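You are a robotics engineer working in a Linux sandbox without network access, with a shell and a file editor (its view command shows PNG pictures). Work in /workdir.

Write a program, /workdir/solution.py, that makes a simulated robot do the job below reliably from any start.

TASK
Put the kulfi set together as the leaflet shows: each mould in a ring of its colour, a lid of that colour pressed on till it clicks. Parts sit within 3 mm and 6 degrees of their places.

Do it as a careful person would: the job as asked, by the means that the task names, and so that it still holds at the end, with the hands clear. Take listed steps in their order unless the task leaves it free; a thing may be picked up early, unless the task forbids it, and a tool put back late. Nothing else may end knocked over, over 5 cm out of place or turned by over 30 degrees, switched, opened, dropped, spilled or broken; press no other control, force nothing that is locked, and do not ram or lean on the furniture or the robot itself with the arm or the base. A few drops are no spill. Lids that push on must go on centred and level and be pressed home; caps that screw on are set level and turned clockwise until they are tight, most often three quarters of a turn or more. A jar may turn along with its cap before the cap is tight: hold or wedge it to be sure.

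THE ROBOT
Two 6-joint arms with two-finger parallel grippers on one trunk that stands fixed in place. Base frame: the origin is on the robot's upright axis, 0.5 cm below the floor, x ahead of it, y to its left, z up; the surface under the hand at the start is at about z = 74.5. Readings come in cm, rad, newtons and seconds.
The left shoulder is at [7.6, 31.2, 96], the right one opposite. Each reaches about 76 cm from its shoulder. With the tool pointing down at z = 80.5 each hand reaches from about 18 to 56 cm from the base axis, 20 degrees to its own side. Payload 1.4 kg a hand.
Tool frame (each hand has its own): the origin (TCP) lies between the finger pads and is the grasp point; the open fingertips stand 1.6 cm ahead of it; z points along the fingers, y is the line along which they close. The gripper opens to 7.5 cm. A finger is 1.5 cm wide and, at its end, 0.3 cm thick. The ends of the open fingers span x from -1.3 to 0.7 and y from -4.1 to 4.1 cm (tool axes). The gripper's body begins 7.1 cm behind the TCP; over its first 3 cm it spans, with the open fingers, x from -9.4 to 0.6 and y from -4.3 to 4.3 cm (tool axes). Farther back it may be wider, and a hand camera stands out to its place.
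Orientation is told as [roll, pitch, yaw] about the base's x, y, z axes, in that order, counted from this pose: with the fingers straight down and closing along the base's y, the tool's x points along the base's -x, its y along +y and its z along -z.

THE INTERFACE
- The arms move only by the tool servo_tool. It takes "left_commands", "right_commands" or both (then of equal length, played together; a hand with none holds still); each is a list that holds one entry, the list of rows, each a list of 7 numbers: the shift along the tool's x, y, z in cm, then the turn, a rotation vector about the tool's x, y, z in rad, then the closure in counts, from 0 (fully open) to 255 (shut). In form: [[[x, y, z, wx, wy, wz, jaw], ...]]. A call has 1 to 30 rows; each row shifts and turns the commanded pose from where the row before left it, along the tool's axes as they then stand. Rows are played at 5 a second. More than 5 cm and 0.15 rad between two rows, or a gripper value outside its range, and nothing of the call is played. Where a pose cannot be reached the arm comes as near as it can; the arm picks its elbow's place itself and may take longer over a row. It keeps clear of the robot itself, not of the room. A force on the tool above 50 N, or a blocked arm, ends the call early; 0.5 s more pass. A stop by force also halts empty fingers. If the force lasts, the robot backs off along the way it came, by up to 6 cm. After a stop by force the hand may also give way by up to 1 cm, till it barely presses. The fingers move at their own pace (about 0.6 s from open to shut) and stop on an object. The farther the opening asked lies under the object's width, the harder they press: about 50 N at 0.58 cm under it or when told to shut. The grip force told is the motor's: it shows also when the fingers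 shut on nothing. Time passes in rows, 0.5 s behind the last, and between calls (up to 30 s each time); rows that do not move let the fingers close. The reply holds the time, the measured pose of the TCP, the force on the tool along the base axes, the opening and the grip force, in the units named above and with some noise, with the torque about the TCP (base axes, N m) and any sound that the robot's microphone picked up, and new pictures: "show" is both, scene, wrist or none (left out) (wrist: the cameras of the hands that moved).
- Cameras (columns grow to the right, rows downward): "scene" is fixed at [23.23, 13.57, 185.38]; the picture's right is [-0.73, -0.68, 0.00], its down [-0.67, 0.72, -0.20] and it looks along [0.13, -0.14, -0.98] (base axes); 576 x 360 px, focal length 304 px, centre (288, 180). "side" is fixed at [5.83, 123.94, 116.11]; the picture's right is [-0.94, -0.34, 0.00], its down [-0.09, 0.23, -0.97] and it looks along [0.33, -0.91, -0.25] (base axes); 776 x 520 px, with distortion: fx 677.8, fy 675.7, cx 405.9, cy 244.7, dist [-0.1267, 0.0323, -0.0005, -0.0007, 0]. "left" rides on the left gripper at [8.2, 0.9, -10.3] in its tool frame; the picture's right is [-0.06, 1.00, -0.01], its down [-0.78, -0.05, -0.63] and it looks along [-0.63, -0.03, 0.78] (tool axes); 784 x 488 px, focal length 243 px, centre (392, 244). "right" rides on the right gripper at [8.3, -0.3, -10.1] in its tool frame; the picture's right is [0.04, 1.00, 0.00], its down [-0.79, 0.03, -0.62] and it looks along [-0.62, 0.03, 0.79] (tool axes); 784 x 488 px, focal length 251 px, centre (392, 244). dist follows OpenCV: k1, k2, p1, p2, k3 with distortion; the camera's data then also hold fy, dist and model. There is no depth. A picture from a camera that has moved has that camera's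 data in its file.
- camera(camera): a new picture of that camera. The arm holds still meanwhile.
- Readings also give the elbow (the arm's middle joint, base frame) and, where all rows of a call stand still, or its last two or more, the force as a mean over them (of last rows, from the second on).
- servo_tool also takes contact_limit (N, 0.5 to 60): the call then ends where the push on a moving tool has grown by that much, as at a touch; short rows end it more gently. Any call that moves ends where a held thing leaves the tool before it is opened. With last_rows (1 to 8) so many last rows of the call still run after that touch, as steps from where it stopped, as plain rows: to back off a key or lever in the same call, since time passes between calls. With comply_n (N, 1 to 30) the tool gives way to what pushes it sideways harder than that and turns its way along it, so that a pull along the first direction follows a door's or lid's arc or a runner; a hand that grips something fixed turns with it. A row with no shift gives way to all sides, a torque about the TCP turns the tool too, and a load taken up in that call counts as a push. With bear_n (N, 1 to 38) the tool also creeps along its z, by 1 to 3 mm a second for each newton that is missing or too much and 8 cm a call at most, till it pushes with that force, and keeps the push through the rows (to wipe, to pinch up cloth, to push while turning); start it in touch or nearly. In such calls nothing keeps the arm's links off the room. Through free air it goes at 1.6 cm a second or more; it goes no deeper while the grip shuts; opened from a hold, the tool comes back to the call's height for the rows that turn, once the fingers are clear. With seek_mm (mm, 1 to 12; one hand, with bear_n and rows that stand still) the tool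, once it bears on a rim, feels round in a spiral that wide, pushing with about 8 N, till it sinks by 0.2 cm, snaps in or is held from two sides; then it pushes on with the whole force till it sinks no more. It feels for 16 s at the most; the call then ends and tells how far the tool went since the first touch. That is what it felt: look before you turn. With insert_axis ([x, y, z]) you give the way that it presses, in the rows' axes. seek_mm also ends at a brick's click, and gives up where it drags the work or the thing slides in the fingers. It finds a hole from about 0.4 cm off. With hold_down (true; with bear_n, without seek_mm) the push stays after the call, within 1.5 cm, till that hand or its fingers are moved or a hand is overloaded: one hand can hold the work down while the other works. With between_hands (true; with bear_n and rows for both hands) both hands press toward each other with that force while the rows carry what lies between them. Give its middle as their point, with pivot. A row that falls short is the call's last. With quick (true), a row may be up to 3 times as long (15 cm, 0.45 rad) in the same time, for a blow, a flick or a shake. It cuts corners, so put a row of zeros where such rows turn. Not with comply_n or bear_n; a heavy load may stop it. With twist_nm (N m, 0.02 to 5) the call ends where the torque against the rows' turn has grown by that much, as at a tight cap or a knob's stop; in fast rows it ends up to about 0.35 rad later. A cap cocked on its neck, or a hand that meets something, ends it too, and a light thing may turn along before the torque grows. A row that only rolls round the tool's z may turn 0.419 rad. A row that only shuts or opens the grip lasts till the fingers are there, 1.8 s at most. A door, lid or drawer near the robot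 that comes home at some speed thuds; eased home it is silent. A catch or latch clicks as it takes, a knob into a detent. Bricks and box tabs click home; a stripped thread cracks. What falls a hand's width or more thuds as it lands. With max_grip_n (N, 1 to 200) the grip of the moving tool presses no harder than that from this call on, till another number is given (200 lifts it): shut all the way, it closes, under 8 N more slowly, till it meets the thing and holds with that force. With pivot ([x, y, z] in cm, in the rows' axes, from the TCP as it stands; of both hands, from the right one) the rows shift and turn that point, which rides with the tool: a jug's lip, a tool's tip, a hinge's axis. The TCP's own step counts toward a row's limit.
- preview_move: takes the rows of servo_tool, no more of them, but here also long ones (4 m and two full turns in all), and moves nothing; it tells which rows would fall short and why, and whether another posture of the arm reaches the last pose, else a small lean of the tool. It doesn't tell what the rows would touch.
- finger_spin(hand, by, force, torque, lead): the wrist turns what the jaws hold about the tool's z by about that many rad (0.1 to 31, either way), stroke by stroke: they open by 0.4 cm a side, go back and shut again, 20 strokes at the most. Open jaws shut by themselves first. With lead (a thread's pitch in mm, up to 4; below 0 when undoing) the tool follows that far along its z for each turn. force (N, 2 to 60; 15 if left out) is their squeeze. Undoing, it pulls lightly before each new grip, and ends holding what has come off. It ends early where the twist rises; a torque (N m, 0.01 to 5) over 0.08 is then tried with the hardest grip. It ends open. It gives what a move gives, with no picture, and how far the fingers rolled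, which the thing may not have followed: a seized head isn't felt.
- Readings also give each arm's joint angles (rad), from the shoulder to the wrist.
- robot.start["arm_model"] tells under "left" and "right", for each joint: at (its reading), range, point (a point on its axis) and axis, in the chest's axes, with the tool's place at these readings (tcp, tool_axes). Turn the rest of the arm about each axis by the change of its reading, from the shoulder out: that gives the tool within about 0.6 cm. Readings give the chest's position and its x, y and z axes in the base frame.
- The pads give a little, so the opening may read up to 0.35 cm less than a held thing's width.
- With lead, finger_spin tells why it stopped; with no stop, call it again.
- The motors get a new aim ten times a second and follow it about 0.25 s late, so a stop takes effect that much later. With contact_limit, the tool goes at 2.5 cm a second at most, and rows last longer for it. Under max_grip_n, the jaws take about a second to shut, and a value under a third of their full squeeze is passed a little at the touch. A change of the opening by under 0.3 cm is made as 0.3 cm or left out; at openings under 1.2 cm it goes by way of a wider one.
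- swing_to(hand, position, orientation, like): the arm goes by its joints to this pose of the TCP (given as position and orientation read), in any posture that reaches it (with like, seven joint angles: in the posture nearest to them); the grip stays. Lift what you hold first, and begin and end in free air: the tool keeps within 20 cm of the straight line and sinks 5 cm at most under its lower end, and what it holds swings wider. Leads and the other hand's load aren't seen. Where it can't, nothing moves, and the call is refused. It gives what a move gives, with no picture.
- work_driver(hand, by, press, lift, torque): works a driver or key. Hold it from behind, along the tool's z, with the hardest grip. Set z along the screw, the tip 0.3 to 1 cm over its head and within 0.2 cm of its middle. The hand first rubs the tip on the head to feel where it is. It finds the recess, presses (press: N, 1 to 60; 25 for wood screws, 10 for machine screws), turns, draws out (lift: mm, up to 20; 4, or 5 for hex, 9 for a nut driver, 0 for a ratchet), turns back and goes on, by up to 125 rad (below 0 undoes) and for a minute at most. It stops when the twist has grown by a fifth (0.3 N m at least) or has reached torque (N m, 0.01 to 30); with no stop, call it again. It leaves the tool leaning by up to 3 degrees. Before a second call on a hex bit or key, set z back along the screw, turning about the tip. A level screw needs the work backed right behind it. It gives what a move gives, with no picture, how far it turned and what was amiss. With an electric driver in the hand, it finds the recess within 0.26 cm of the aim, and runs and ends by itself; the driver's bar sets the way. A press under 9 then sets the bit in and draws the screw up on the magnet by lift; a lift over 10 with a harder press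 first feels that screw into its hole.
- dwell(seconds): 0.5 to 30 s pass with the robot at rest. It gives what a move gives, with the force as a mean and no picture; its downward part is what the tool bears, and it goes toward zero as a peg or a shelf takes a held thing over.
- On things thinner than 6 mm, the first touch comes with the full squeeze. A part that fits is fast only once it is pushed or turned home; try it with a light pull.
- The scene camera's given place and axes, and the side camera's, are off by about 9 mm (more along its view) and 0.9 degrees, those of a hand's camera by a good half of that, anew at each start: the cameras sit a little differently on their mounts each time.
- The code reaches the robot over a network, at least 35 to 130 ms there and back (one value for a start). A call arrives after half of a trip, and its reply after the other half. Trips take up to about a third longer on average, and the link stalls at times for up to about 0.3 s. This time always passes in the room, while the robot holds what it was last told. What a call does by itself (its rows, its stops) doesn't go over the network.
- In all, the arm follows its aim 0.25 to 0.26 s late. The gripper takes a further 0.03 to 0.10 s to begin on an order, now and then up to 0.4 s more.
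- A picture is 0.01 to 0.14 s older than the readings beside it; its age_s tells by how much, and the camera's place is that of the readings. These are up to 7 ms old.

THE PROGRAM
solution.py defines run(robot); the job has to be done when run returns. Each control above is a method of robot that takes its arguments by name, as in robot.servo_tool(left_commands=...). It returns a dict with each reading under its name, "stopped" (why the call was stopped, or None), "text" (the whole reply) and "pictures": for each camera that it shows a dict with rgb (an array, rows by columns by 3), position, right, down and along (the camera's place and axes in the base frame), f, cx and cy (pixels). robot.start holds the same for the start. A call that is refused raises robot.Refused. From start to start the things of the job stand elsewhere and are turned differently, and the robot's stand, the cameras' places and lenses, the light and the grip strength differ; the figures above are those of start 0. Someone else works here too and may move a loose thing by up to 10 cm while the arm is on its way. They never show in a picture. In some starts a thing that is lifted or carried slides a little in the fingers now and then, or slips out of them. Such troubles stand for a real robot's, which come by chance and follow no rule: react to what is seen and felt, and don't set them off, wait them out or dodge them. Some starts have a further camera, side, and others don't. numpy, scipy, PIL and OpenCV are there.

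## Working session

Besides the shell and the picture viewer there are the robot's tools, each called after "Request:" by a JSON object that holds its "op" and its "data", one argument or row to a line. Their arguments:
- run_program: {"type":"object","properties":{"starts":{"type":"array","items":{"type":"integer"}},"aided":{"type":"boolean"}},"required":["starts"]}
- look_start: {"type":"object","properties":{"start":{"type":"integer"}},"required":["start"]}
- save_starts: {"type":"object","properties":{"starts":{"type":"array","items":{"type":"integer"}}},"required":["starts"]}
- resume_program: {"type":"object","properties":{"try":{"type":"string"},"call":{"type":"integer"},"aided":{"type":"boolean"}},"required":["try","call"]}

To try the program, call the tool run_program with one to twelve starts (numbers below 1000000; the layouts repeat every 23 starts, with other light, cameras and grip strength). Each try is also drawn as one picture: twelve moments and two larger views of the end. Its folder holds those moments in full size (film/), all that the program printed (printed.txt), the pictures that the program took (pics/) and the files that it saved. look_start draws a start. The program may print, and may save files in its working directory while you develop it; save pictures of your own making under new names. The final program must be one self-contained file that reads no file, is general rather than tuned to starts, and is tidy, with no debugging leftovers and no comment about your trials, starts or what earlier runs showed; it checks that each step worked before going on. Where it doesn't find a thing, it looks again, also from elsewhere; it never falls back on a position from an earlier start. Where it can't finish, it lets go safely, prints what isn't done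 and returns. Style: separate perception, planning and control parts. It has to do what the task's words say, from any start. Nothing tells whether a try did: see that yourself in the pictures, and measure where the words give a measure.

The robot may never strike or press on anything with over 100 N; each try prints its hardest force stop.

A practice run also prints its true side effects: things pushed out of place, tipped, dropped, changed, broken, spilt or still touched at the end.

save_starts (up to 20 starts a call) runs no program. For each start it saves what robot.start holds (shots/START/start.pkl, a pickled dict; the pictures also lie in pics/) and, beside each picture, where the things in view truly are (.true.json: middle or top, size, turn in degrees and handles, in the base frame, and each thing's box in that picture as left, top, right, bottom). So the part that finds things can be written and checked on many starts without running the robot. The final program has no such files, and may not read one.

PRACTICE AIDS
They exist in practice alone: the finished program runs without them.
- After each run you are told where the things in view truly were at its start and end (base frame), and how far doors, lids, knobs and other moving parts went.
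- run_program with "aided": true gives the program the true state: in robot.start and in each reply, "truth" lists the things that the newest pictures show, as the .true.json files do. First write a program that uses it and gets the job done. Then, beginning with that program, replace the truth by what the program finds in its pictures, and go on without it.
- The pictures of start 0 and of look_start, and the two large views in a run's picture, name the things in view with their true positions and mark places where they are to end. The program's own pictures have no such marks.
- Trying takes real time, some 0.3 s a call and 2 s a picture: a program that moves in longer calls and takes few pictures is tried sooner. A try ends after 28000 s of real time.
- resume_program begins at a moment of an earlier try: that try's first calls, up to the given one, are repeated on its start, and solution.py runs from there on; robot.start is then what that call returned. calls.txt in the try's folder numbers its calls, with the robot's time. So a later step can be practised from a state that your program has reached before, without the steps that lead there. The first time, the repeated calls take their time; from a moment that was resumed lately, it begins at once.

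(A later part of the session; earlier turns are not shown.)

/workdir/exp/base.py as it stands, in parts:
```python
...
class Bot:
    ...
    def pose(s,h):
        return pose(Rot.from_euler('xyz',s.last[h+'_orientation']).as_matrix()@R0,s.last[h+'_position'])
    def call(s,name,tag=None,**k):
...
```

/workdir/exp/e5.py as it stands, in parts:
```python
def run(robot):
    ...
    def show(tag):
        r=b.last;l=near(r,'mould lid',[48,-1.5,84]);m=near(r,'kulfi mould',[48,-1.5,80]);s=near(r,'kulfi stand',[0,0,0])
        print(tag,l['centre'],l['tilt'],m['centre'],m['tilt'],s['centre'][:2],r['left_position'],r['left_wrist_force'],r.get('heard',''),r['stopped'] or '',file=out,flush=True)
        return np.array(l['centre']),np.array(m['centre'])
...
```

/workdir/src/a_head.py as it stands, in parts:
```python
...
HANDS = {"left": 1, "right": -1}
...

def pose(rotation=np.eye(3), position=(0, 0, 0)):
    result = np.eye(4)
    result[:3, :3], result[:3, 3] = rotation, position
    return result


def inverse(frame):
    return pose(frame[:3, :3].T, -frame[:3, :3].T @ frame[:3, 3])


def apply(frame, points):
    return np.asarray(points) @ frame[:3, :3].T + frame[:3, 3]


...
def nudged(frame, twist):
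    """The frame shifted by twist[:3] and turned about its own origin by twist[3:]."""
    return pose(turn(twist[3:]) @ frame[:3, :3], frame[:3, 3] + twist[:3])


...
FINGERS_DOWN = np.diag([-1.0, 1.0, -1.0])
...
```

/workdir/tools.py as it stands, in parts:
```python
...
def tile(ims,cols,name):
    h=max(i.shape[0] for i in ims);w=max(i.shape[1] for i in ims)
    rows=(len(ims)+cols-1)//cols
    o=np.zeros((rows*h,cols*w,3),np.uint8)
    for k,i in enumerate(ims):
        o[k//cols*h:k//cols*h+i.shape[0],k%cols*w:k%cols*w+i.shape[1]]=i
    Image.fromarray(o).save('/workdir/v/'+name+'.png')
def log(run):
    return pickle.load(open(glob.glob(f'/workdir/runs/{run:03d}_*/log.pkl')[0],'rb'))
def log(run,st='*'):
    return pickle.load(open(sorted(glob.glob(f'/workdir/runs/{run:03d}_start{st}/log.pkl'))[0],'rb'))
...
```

View /workdir/v/a.png

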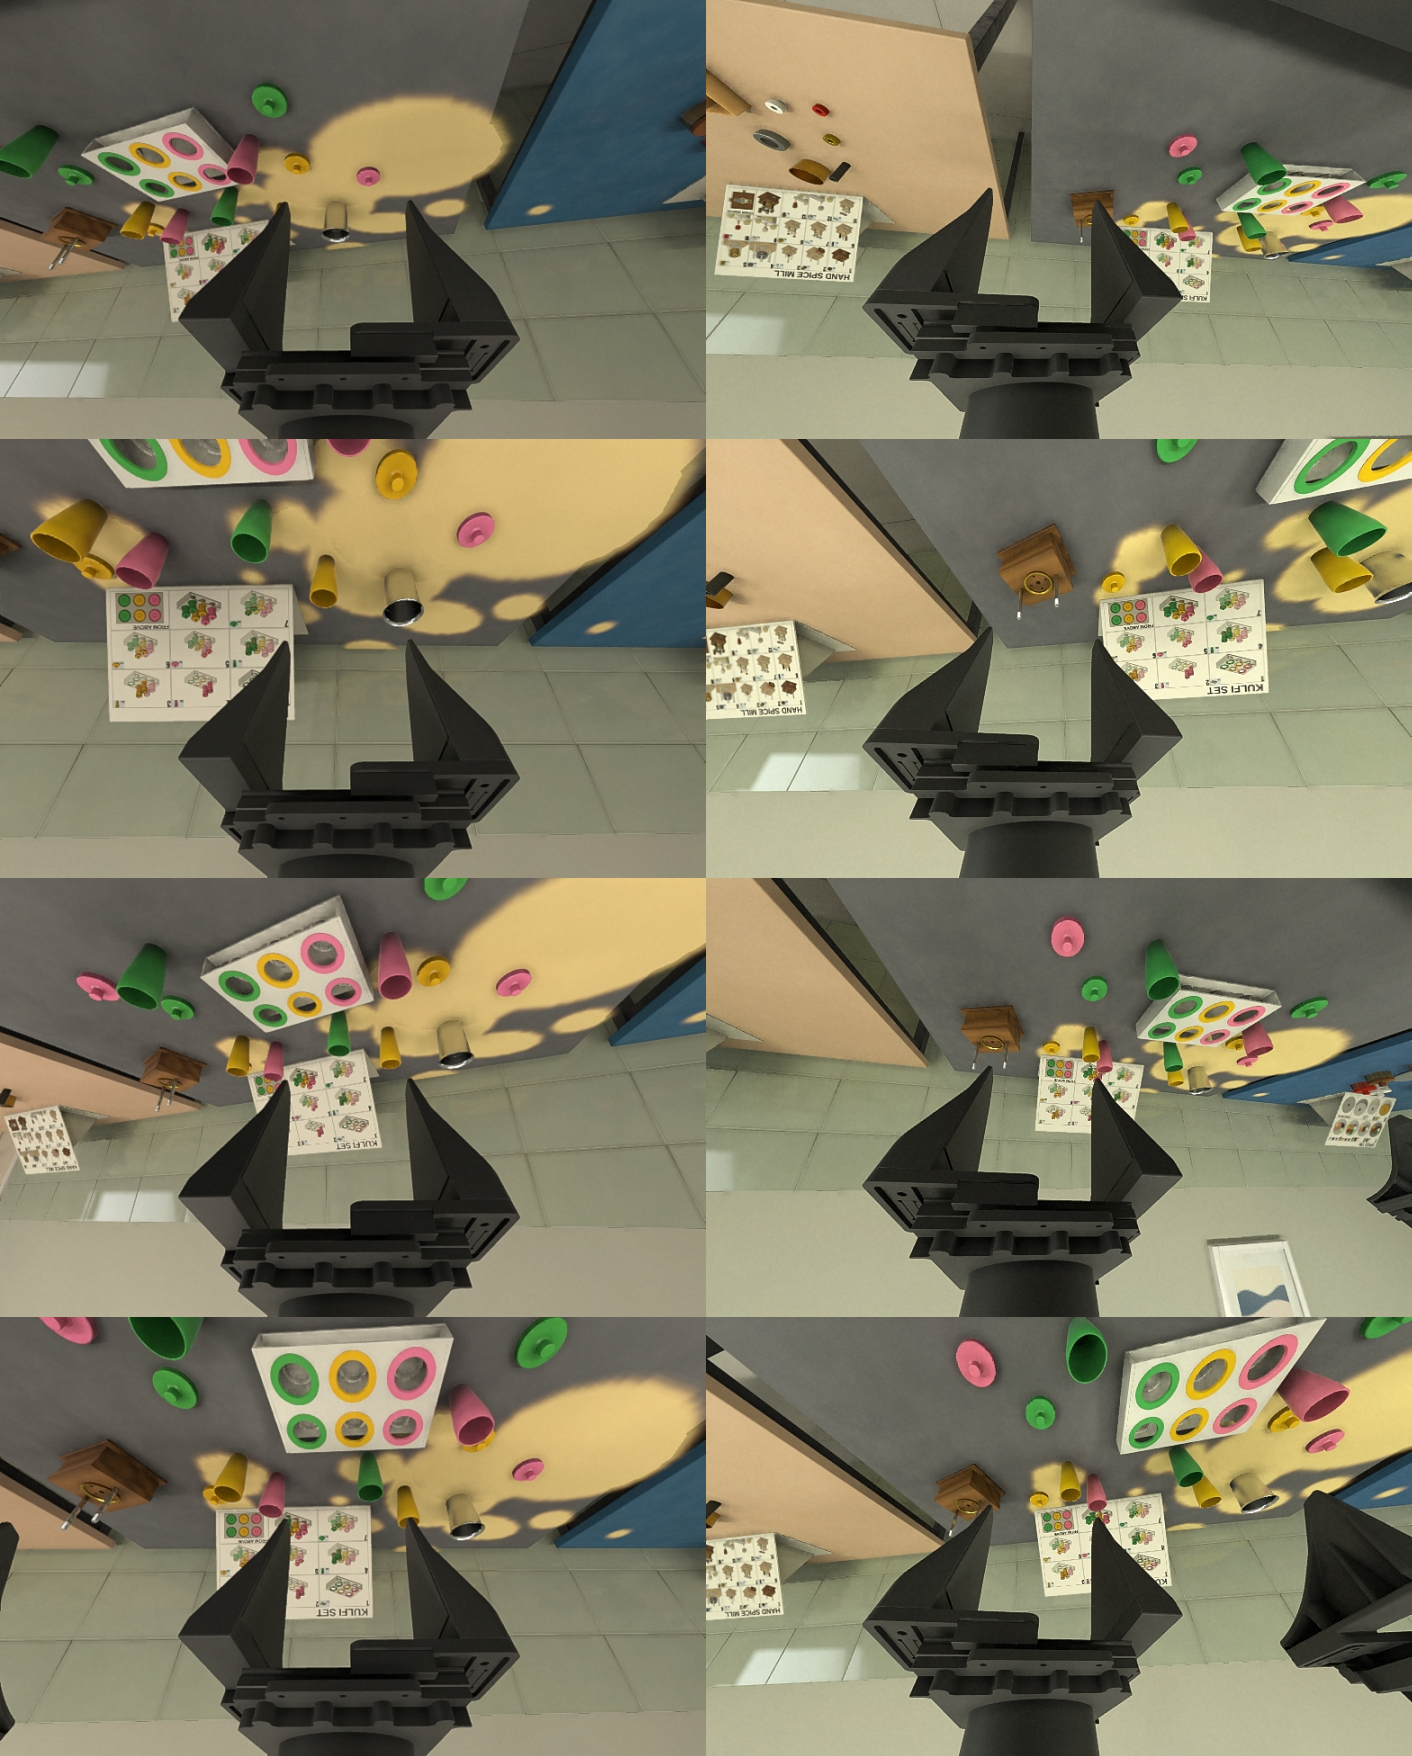

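View /workdir/v/b.png

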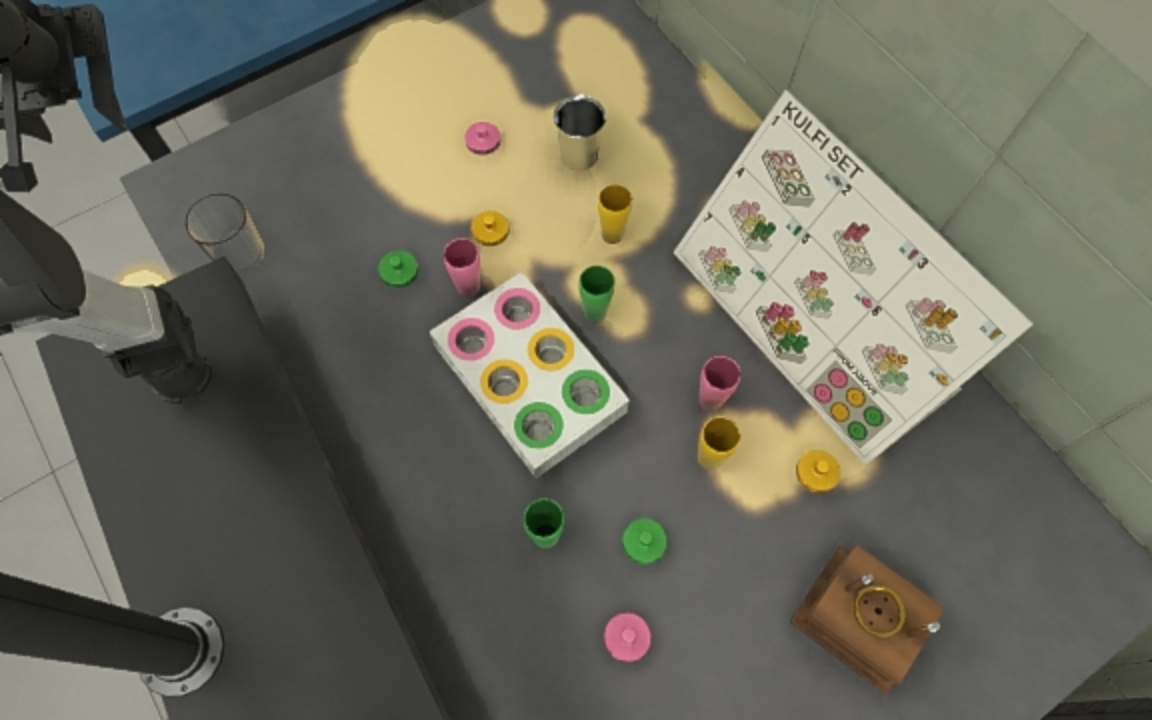

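```bash
cd /workdir && cat > exp/f1.py <<'E'
import sys; sys.path[:0]=['/workdir','/workdir/src']
from tools import *; from a_head import *
np.set_printoptions(precision=2,suppress=True,linewidth=200)
def tool(r,h): return pose(Rotation.from_euler('xyz',r[h+'_orientation']).as_matrix()@FINGERS_DOWN,r[h+'_position'])
def cam(p): return pose(Rotation.from_matrix(np.column_stack([p['right'],p['down'],p['along']])).as_matrix(),p['position'])
D=[]
for st in (1,5,8,10,11,15,21,25):
    L=log(8,st)
    for h in HANDS:
        R=[L[i][2] for i in (0,4,5,6,7)]
        im=np.mean([np.log(r['pictures'][h]['rgb'].astype(np.float32).mean(2)+8) for r in R],0)
        M=inverse(tool(R[1],h))@cam(R[1]['pictures'][h])
        D.append((im,M,R[1]['pictures'][h]['f'],7.5)); 
L=log(4)
for i in range(2,7):
    r=L[i][2]
    if 'left' in r['pictures']:
        p=r['pictures']['left'];print(i,r['left_gripper_width'])
        D.append((np.log(p['rgb'].astype(np.float32).mean(2)+8),inverse(tool(r,'left'))@cam(p),p['f'],r['left_gripper_width']))
pickle.dump(D,open('exp/fing.pkl','wb'))
for d in D: print(d[1][:3,3],d[1][:3,2],d[2],d[3])
im=D[2][0];o=np.clip((im-2.9)/(5.-2.9),0,1)*255
o=cv2.resize(o[200:488,180:600],None,fx=3.5,fy=3.5,interpolation=cv2.INTER_CUBIC).clip(0,255).astype(np.uint8);o=np.dstack([o]*3).copy()
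for x in range(200,600,20): cv2.putText(o,str(x),(int((x-180)*3.5),12),0,.4,(255,0,0));cv2.line(o,(int((x-180)*3.5),0),(int((x-180)*3.5),30),(255,0,0))
for y in range(220,488,20): cv2.putText(o,str(y),(0,int((y-200)*3.5)),0,.4,(255,0,0));cv2.line(o,(0,int((y-200)*3.5)),(30,int((y-200)*3.5)),(255,0,0))
tile([o],1,'a')
E
python exp/f1.py
```

```text
2 7.5
3 4.61
4 1.6
5 0.0
6 7.5
[  8.2    0.28 -10.49] [-0.57 -0.01  0.82] 230.5 7.5
[  8.26  -0.78 -10.33] [-0.68  0.02  0.74] 229.9 7.5
[  8.26   0.72 -10.39] [-0.64 -0.    0.77] 263.1 7.5
[ 8.26 -0.46 -9.92] [-0.62  0.13  0.78] 212.3 7.5
[  7.88   0.14 -10.22] [-0.55  0.    0.84] 258.1 7.5
[  8.68  -0.59 -10.32] [-0.66  0.12  0.75] 234.2 7.5
[  8.73   0.14 -10.51] [-0.6  -0.12  0.79] 256.7 7.5
[  8.28  -1.35 -10.02] [-0.66  0.1   0.75] 259.7 7.5
[  8.45   1.01 -10.31] [-0.57 -0.12  0.82] 262.9 7.5
[  8.18  -0.58 -10.35] [-0.58  0.1   0.81] 247.6 7.5
[ 7.61  0.47 -9.98] [-0.67 -0.11  0.73] 220.4 7.5
[  8.55  -0.15 -10.25] [-0.62  0.12  0.77] 216.8 7.5
[  8.12   1.33 -10.15] [-0.55 -0.06  0.83] 214.7 7.5
[  8.58  -0.38 -10.12] [-0.65  0.09  0.76] 216.9 7.5
[  7.88   0.38 -10.3 ] [-0.55 -0.02  0.83] 219.6 7.5
[  8.22  -0.57 -10.52] [-0.65  0.06  0.76] 226.9 7.5
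[  8.16   0.87 -10.21] [-0.63 -0.03  0.78] 242.8 7.5
[  8.16   0.86 -10.24] [-0.63 -0.03  0.78] 242.8 4.61
[  8.15   0.86 -10.25] [-0.63 -0.03  0.78] 242.8 1.6
[  8.16   0.86 -10.24] [-0.63 -0.03  0.78] 242.8 0.0
[  8.16   0.86 -10.24] [-0.63 -0.03  0.78] 242.8 7.5
```

View /workdir/v/a.png

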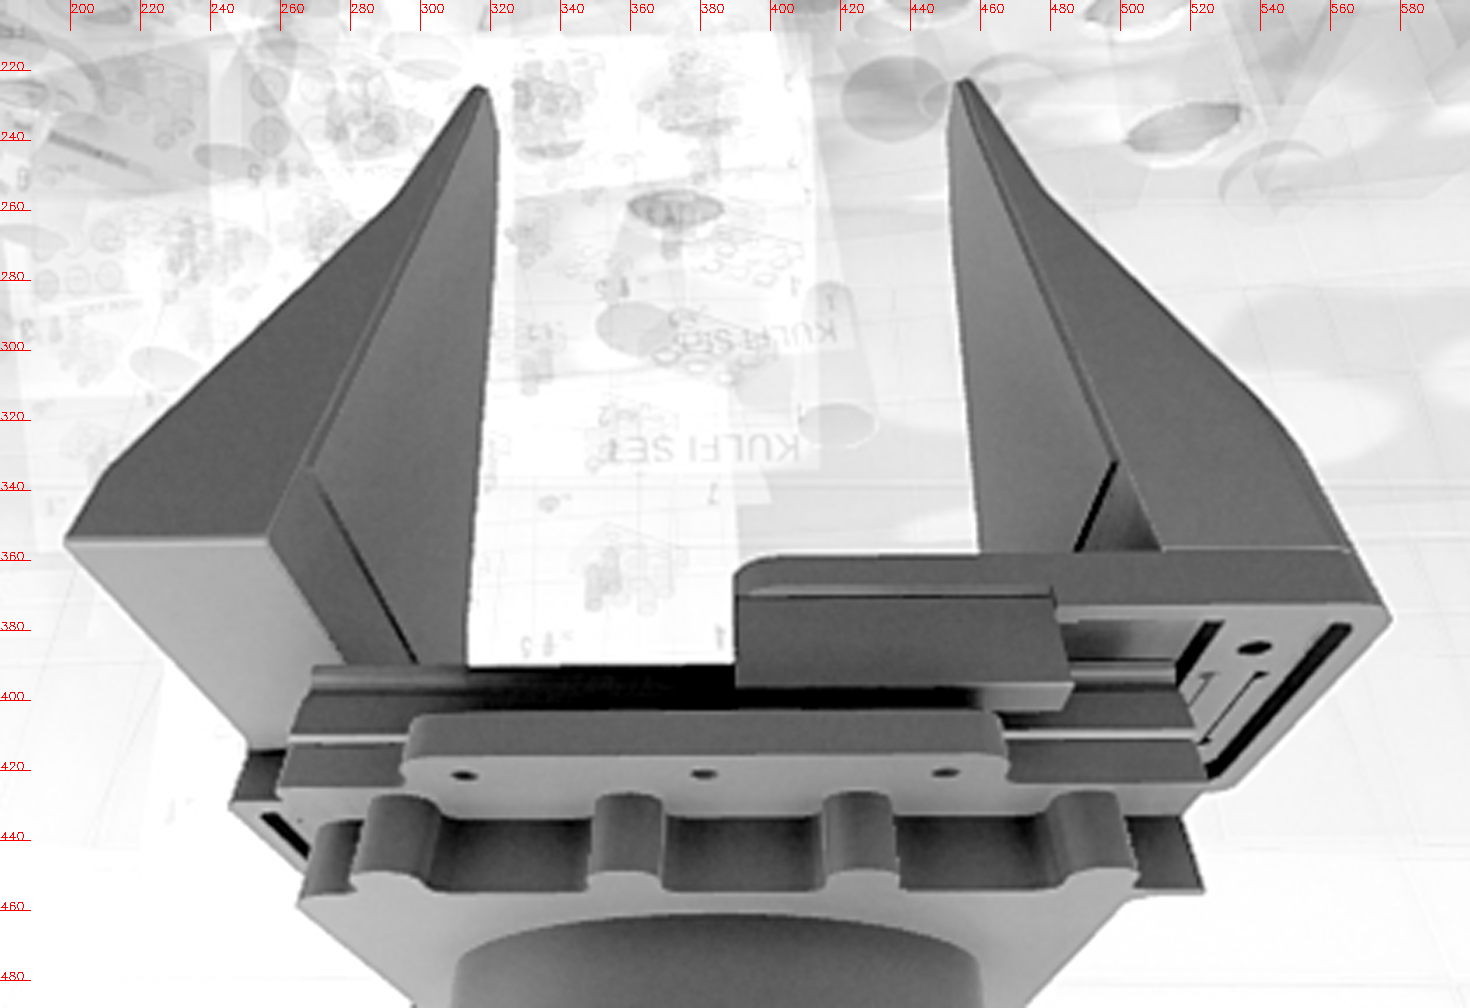

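```bash
cd /workdir && cat > exp/f2.py <<'E'
import sys; sys.path[:0]=['/workdir','/workdir/src']
from tools import *; from a_head import *
from scipy.optimize import least_squares
np.set_printoptions(precision=2,suppress=True,linewidth=200)
D=pickle.load(open('exp/fing.pkl','rb'))[:19]
ci=list(range(16))+[16]*3
def sample(im,uv): return cv2.remap(im,uv[...,0].astype(np.float32),uv[...,1].astype(np.float32),cv2.INTER_LINEAR,borderMode=cv2.BORDER_REPLICATE)
C=np.array([391.5,243.5])
def back(u,v,ax,val):
    M,f=D[2][1:3];d=M[:3,:3]@[*(np.array([u,v])-.5-C)/f,1];o=M[:3,3]+[0,-.35,0];return o+d*(val-o[ax])/d[ax]
V=np.array([back(316.3,345,1,-3.75),back(322,243,1,-3.75),back(319.5,225.5,1,-3.75),back(314.5,225,0,.6),back(291,260,0,.6),back(240,307,0,.6)])
V[:,1]=-V[:,1]-3.75;print(V);V0=V.copy()
cnt=[14,4,2,8,10]
seg=np.repeat(np.arange(5),cnt);al=np.concatenate([(np.arange(n)+1)/(n+1) for n in cnt])
def pts(V,k,x):
    im,M,f,w=D[k];M=nudged(M,x);U=[];N=[]
    for s in(-1,1):
        P=apply(inverse(M),(V+[0,w/2,0])*[1,s,1]);uv=C+f*P[:,:2]/P[:,2:]
        e=uv[seg+1]-uv[seg];U.append(uv[seg]+al[:,None]*e);N.append(s*np.c_[e[:,1],-e[:,0]]/np.linalg.norm(e,axis=1)[:,None])
    return np.concatenate(U),np.concatenate(N)
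X=np.zeros((17,6));rng=np.random.default_rng(0)
for k in range(17):
    best=(-9,X[k]);b=cv2.GaussianBlur(D[k][0],(0,0),1.5)
    for sg in(1,.5,.25,.1):
        x0=best[1]
        for _ in range(300):
            x=x0+sg*rng.normal(size=6)*[.4,.4,.4,0,0,0];u,n=pts(V,k,x);s=(sample(b,(u+2*n)[None])-sample(b,(u-2*n)[None])).mean()
            if s>best[0]:best=(s,x)
    X[k]=best[1]
for reach in(6,4,3,2,2):
    O=[]
    for k in range(19):
        u,n=pts(V,k,X[ci[k]]);t=np.arange(-reach,reach+.01,.25)
        g=np.diff(sample(np.exp(D[k][0]),u[:,None]+t[None,:,None]*n[:,None]),axis=1);g=np.maximum(g,0)**3
        O.append(u+n*((g*(t[1:]-.125)).sum(1)/(g.sum(1)+1e-9))[:,None])
    def res(p):
        V=p[:18].reshape(6,3);X=p[18:].reshape(-1,6);r=[]
        for k in range(19):
            u,n=pts(V,k,X[ci[k]]);e=((u-O[k])*n).sum(1)/.3;r.append(np.sign(e)*np.sqrt(np.log1p(e*e)))
        return np.concatenate(r+[(X/[.3,.3,.3,.009,.009,.009]).ravel(),(V-V0).ravel()/1.,V[:2,1]/.03])
    p=least_squares(res,np.r_[V.ravel(),X.ravel()],max_nfev=12).x;V=p[:18].reshape(6,3);X=p[18:].reshape(-1,6)
print(V);print(np.c_[X[:,:3],np.degrees(X[:,3:])].T)
print([np.median(abs(((pts(V,k,X[ci[k]])[0]-O[k])*pts(V,k,X[ci[k]])[1]).sum(1))).round(2).item() for k in range(19)])
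M=nudged(D[2][1],X[2]);f=D[2][2]
def b2(u,v,ax,val):
    d=M[:3,:3]@[*(np.array([u,v])-.5-C)/f,1];o=M[:3,3];return o+d*(val-o[ax])/d[ax]
for u,v in[(317,226),(300,268),(269,335),(256.5,354),(278,389),(314,390),(321.5,235)]:print('inner',b2(u,v,1,-3.75))
for u,v in[(210,335),(198,354),(578,377),(566,357),(390,362),(246,430),(265,459),(524,454)]:print('near',b2(u,v,0,.6))
E
time python exp/f2.py
```

```text
[[-4.74  0.   -2.99]
 [-1.45  0.    1.54]
 [-0.38  0.    1.8 ]
 [ 0.6  -0.2   0.47]
 [ 0.6   0.24 -2.1 ]
 [ 0.6   1.36 -4.54]]
[[-3.2   0.07 -1.09]
 [-0.87 -0.03  1.45]
 [ 0.24 -0.    1.53]
 [ 0.28  0.26  1.64]
 [ 0.33  0.73 -1.21]
 [ 0.4   1.95 -4.3 ]]
[[ 0.05 -0.02  0.45  0.17 -0.23  0.27 -0.12  0.24  0.67  0.03 -0.4   0.41 -0.27 -0.08 -0.1  -0.77 -0.48]
 [ 0.5  -0.97 -0.3   0.   -0.6  -0.29  0.39  0.12 -0.48  0.22  0.3   0.17  0.24  0.25 -0.03  0.43  0.31]
 [ 0.02 -0.12 -0.32  0.94 -0.24 -0.31 -0.13 -0.37 -0.6  -0.58  0.27 -1.05  0.5   0.56  0.21  0.64  0.23]
 [-0.12 -0.36  0.3   0.18  0.26  0.08  0.69 -0.09  0.67 -0.15 -0.14 -0.47 -0.23  0.64  0.08  0.2  -0.14]
 [ 0.42 -0.64  0.55  0.04  0.33  0.51 -0.58 -0.39 -0.56  0.02 -0.45 -0.17  0.12  0.43 -0.08  0.11  0.09]
 [ 0.2  -0.25  0.1   1.03  0.47 -0.08 -0.26 -0.33  0.53  0.63 -0.52  0.06 -0.05  0.02  0.13 -0.11 -0.47]]
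[0.08, 0.53, 0.08, 0.39, 0.09, 0.1, 0.09, 0.07, 0.42, 0.09, 0.09, 0.13, 0.08, 0.11, 0.09, 0.08, 0.14, 0.15, 0.18]
inner [ 0.51 -3.75  1.04]
inner [ 0.6  -3.75 -2.31]
inner [ 0.93 -3.75 -5.82]
inner [ 1.21 -3.75 -6.63]
inner [-1.12 -3.75 -6.68]
inner [-5.52 -3.75 -4.94]
inner [-0.39 -3.75  1.43]
near [ 0.6  -5.99 -5.59]
near [ 0.6  -6.01 -6.28]
near [ 0.6   5.88 -7.11]
near [ 0.6   5.84 -6.49]
near [ 0.6   0.26 -6.6 ]
near [ 0.6  -3.52 -8.4 ]
near [ 0.6  -2.8  -9.01]
near [ 0.6   3.56 -8.94]
real	0m13.975s
user	0m20.200s
sys	0m0.084s
```

```bash
cd /workdir && python - <<'E'
s=open('exp/f2.py').read()
s=s.replace("print(V);V0=V.copy()","V=np.array([[-3.2,0,-1.1],[-.8,0,1.45],[.35,0,1.6],[.45,.26,1.6],[.5,.73,-1.2],[.5,1.95,-4.3]]);V0=V.copy()")
s=s.replace("[.3,.3,.3,.009","[.5,.5,.5,.009").replace("range(300)","range(600)").replace("[.4,.4,.4,0,0,0]","[.6,.6,.6,0,0,0]").replace("max_nfev=12","max_nfev=30")
s=s.replace("r.append(np.sign(e)*np.sqrt(np.log1p(e*e)))","e=e*2/reach;r.append(e/(1+e*e/4)**.25)")
open('exp/f2.py','w').write(s)
E
export OMP_NUM_THREADS=1; time python exp/f2.py
```

```text
[[-2.65  0.03 -0.7 ]
 [-0.64 -0.02  1.45]
 [ 0.35  0.02  1.55]
 [ 0.44  0.26  1.6 ]
 [ 0.49  0.73 -1.24]
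 [ 0.56  1.94 -4.3 ]]
[[ 0.22 -0.82  0.63 -0.62 -0.05  0.45  0.06  0.41 -0.17  0.19 -0.23  0.59 -0.11  0.09  0.08 -0.59 -0.31]
 [ 0.53 -0.29 -0.31 -0.32 -0.62 -0.32  0.39  0.12 -1.11  0.19  0.34  0.2   0.26  0.23 -0.02  0.41  0.33]
 [-0.02  0.98 -0.35 -0.52 -0.26 -0.32 -0.15 -0.4   0.4  -0.6   0.24 -1.08  0.47  0.54  0.19  0.61  0.2 ]
 [-0.06  0.17  0.28 -0.08  0.2   0.04  0.67 -0.1  -0.04 -0.23 -0.06 -0.42 -0.2   0.63  0.1   0.16 -0.09]
 [ 0.36  0.04  0.46  0.12  0.22  0.36 -0.69 -0.46  0.29 -0.04 -0.52 -0.26  0.05  0.35 -0.23 -0.02  0.03]
 [ 0.3  -0.15  0.06 -0.24  0.38 -0.2  -0.25 -0.36  0.01  0.53 -0.42  0.17  0.04 -0.06  0.13 -0.15 -0.42]]
[0.08, 0.09, 0.09, 0.11, 0.11, 0.12, 0.1, 0.08, 0.1, 0.09, 0.09, 0.1, 0.06, 0.1, 0.1, 0.09, 0.15, 0.17, 0.18]
inner [ 0.67 -3.75  1.  ]
inner [ 0.77 -3.75 -2.35]
inner [ 1.11 -3.75 -5.87]
inner [ 1.38 -3.75 -6.67]
inner [-0.94 -3.75 -6.73]
inner [-5.35 -3.75 -4.99]
inner [-0.24 -3.75  1.39]
near [ 0.6  -6.12 -5.53]
near [ 0.6  -6.15 -6.23]
near [ 0.6   5.99 -7.08]
near [ 0.6   5.95 -6.44]
near [ 0.6   0.25 -6.56]
near [ 0.6  -3.61 -8.39]
near [ 0.6  -2.87 -9.01]
near [ 0.6   3.62 -8.94]
real	0m13.037s
user	0m12.933s
sys	0m0.080s
```

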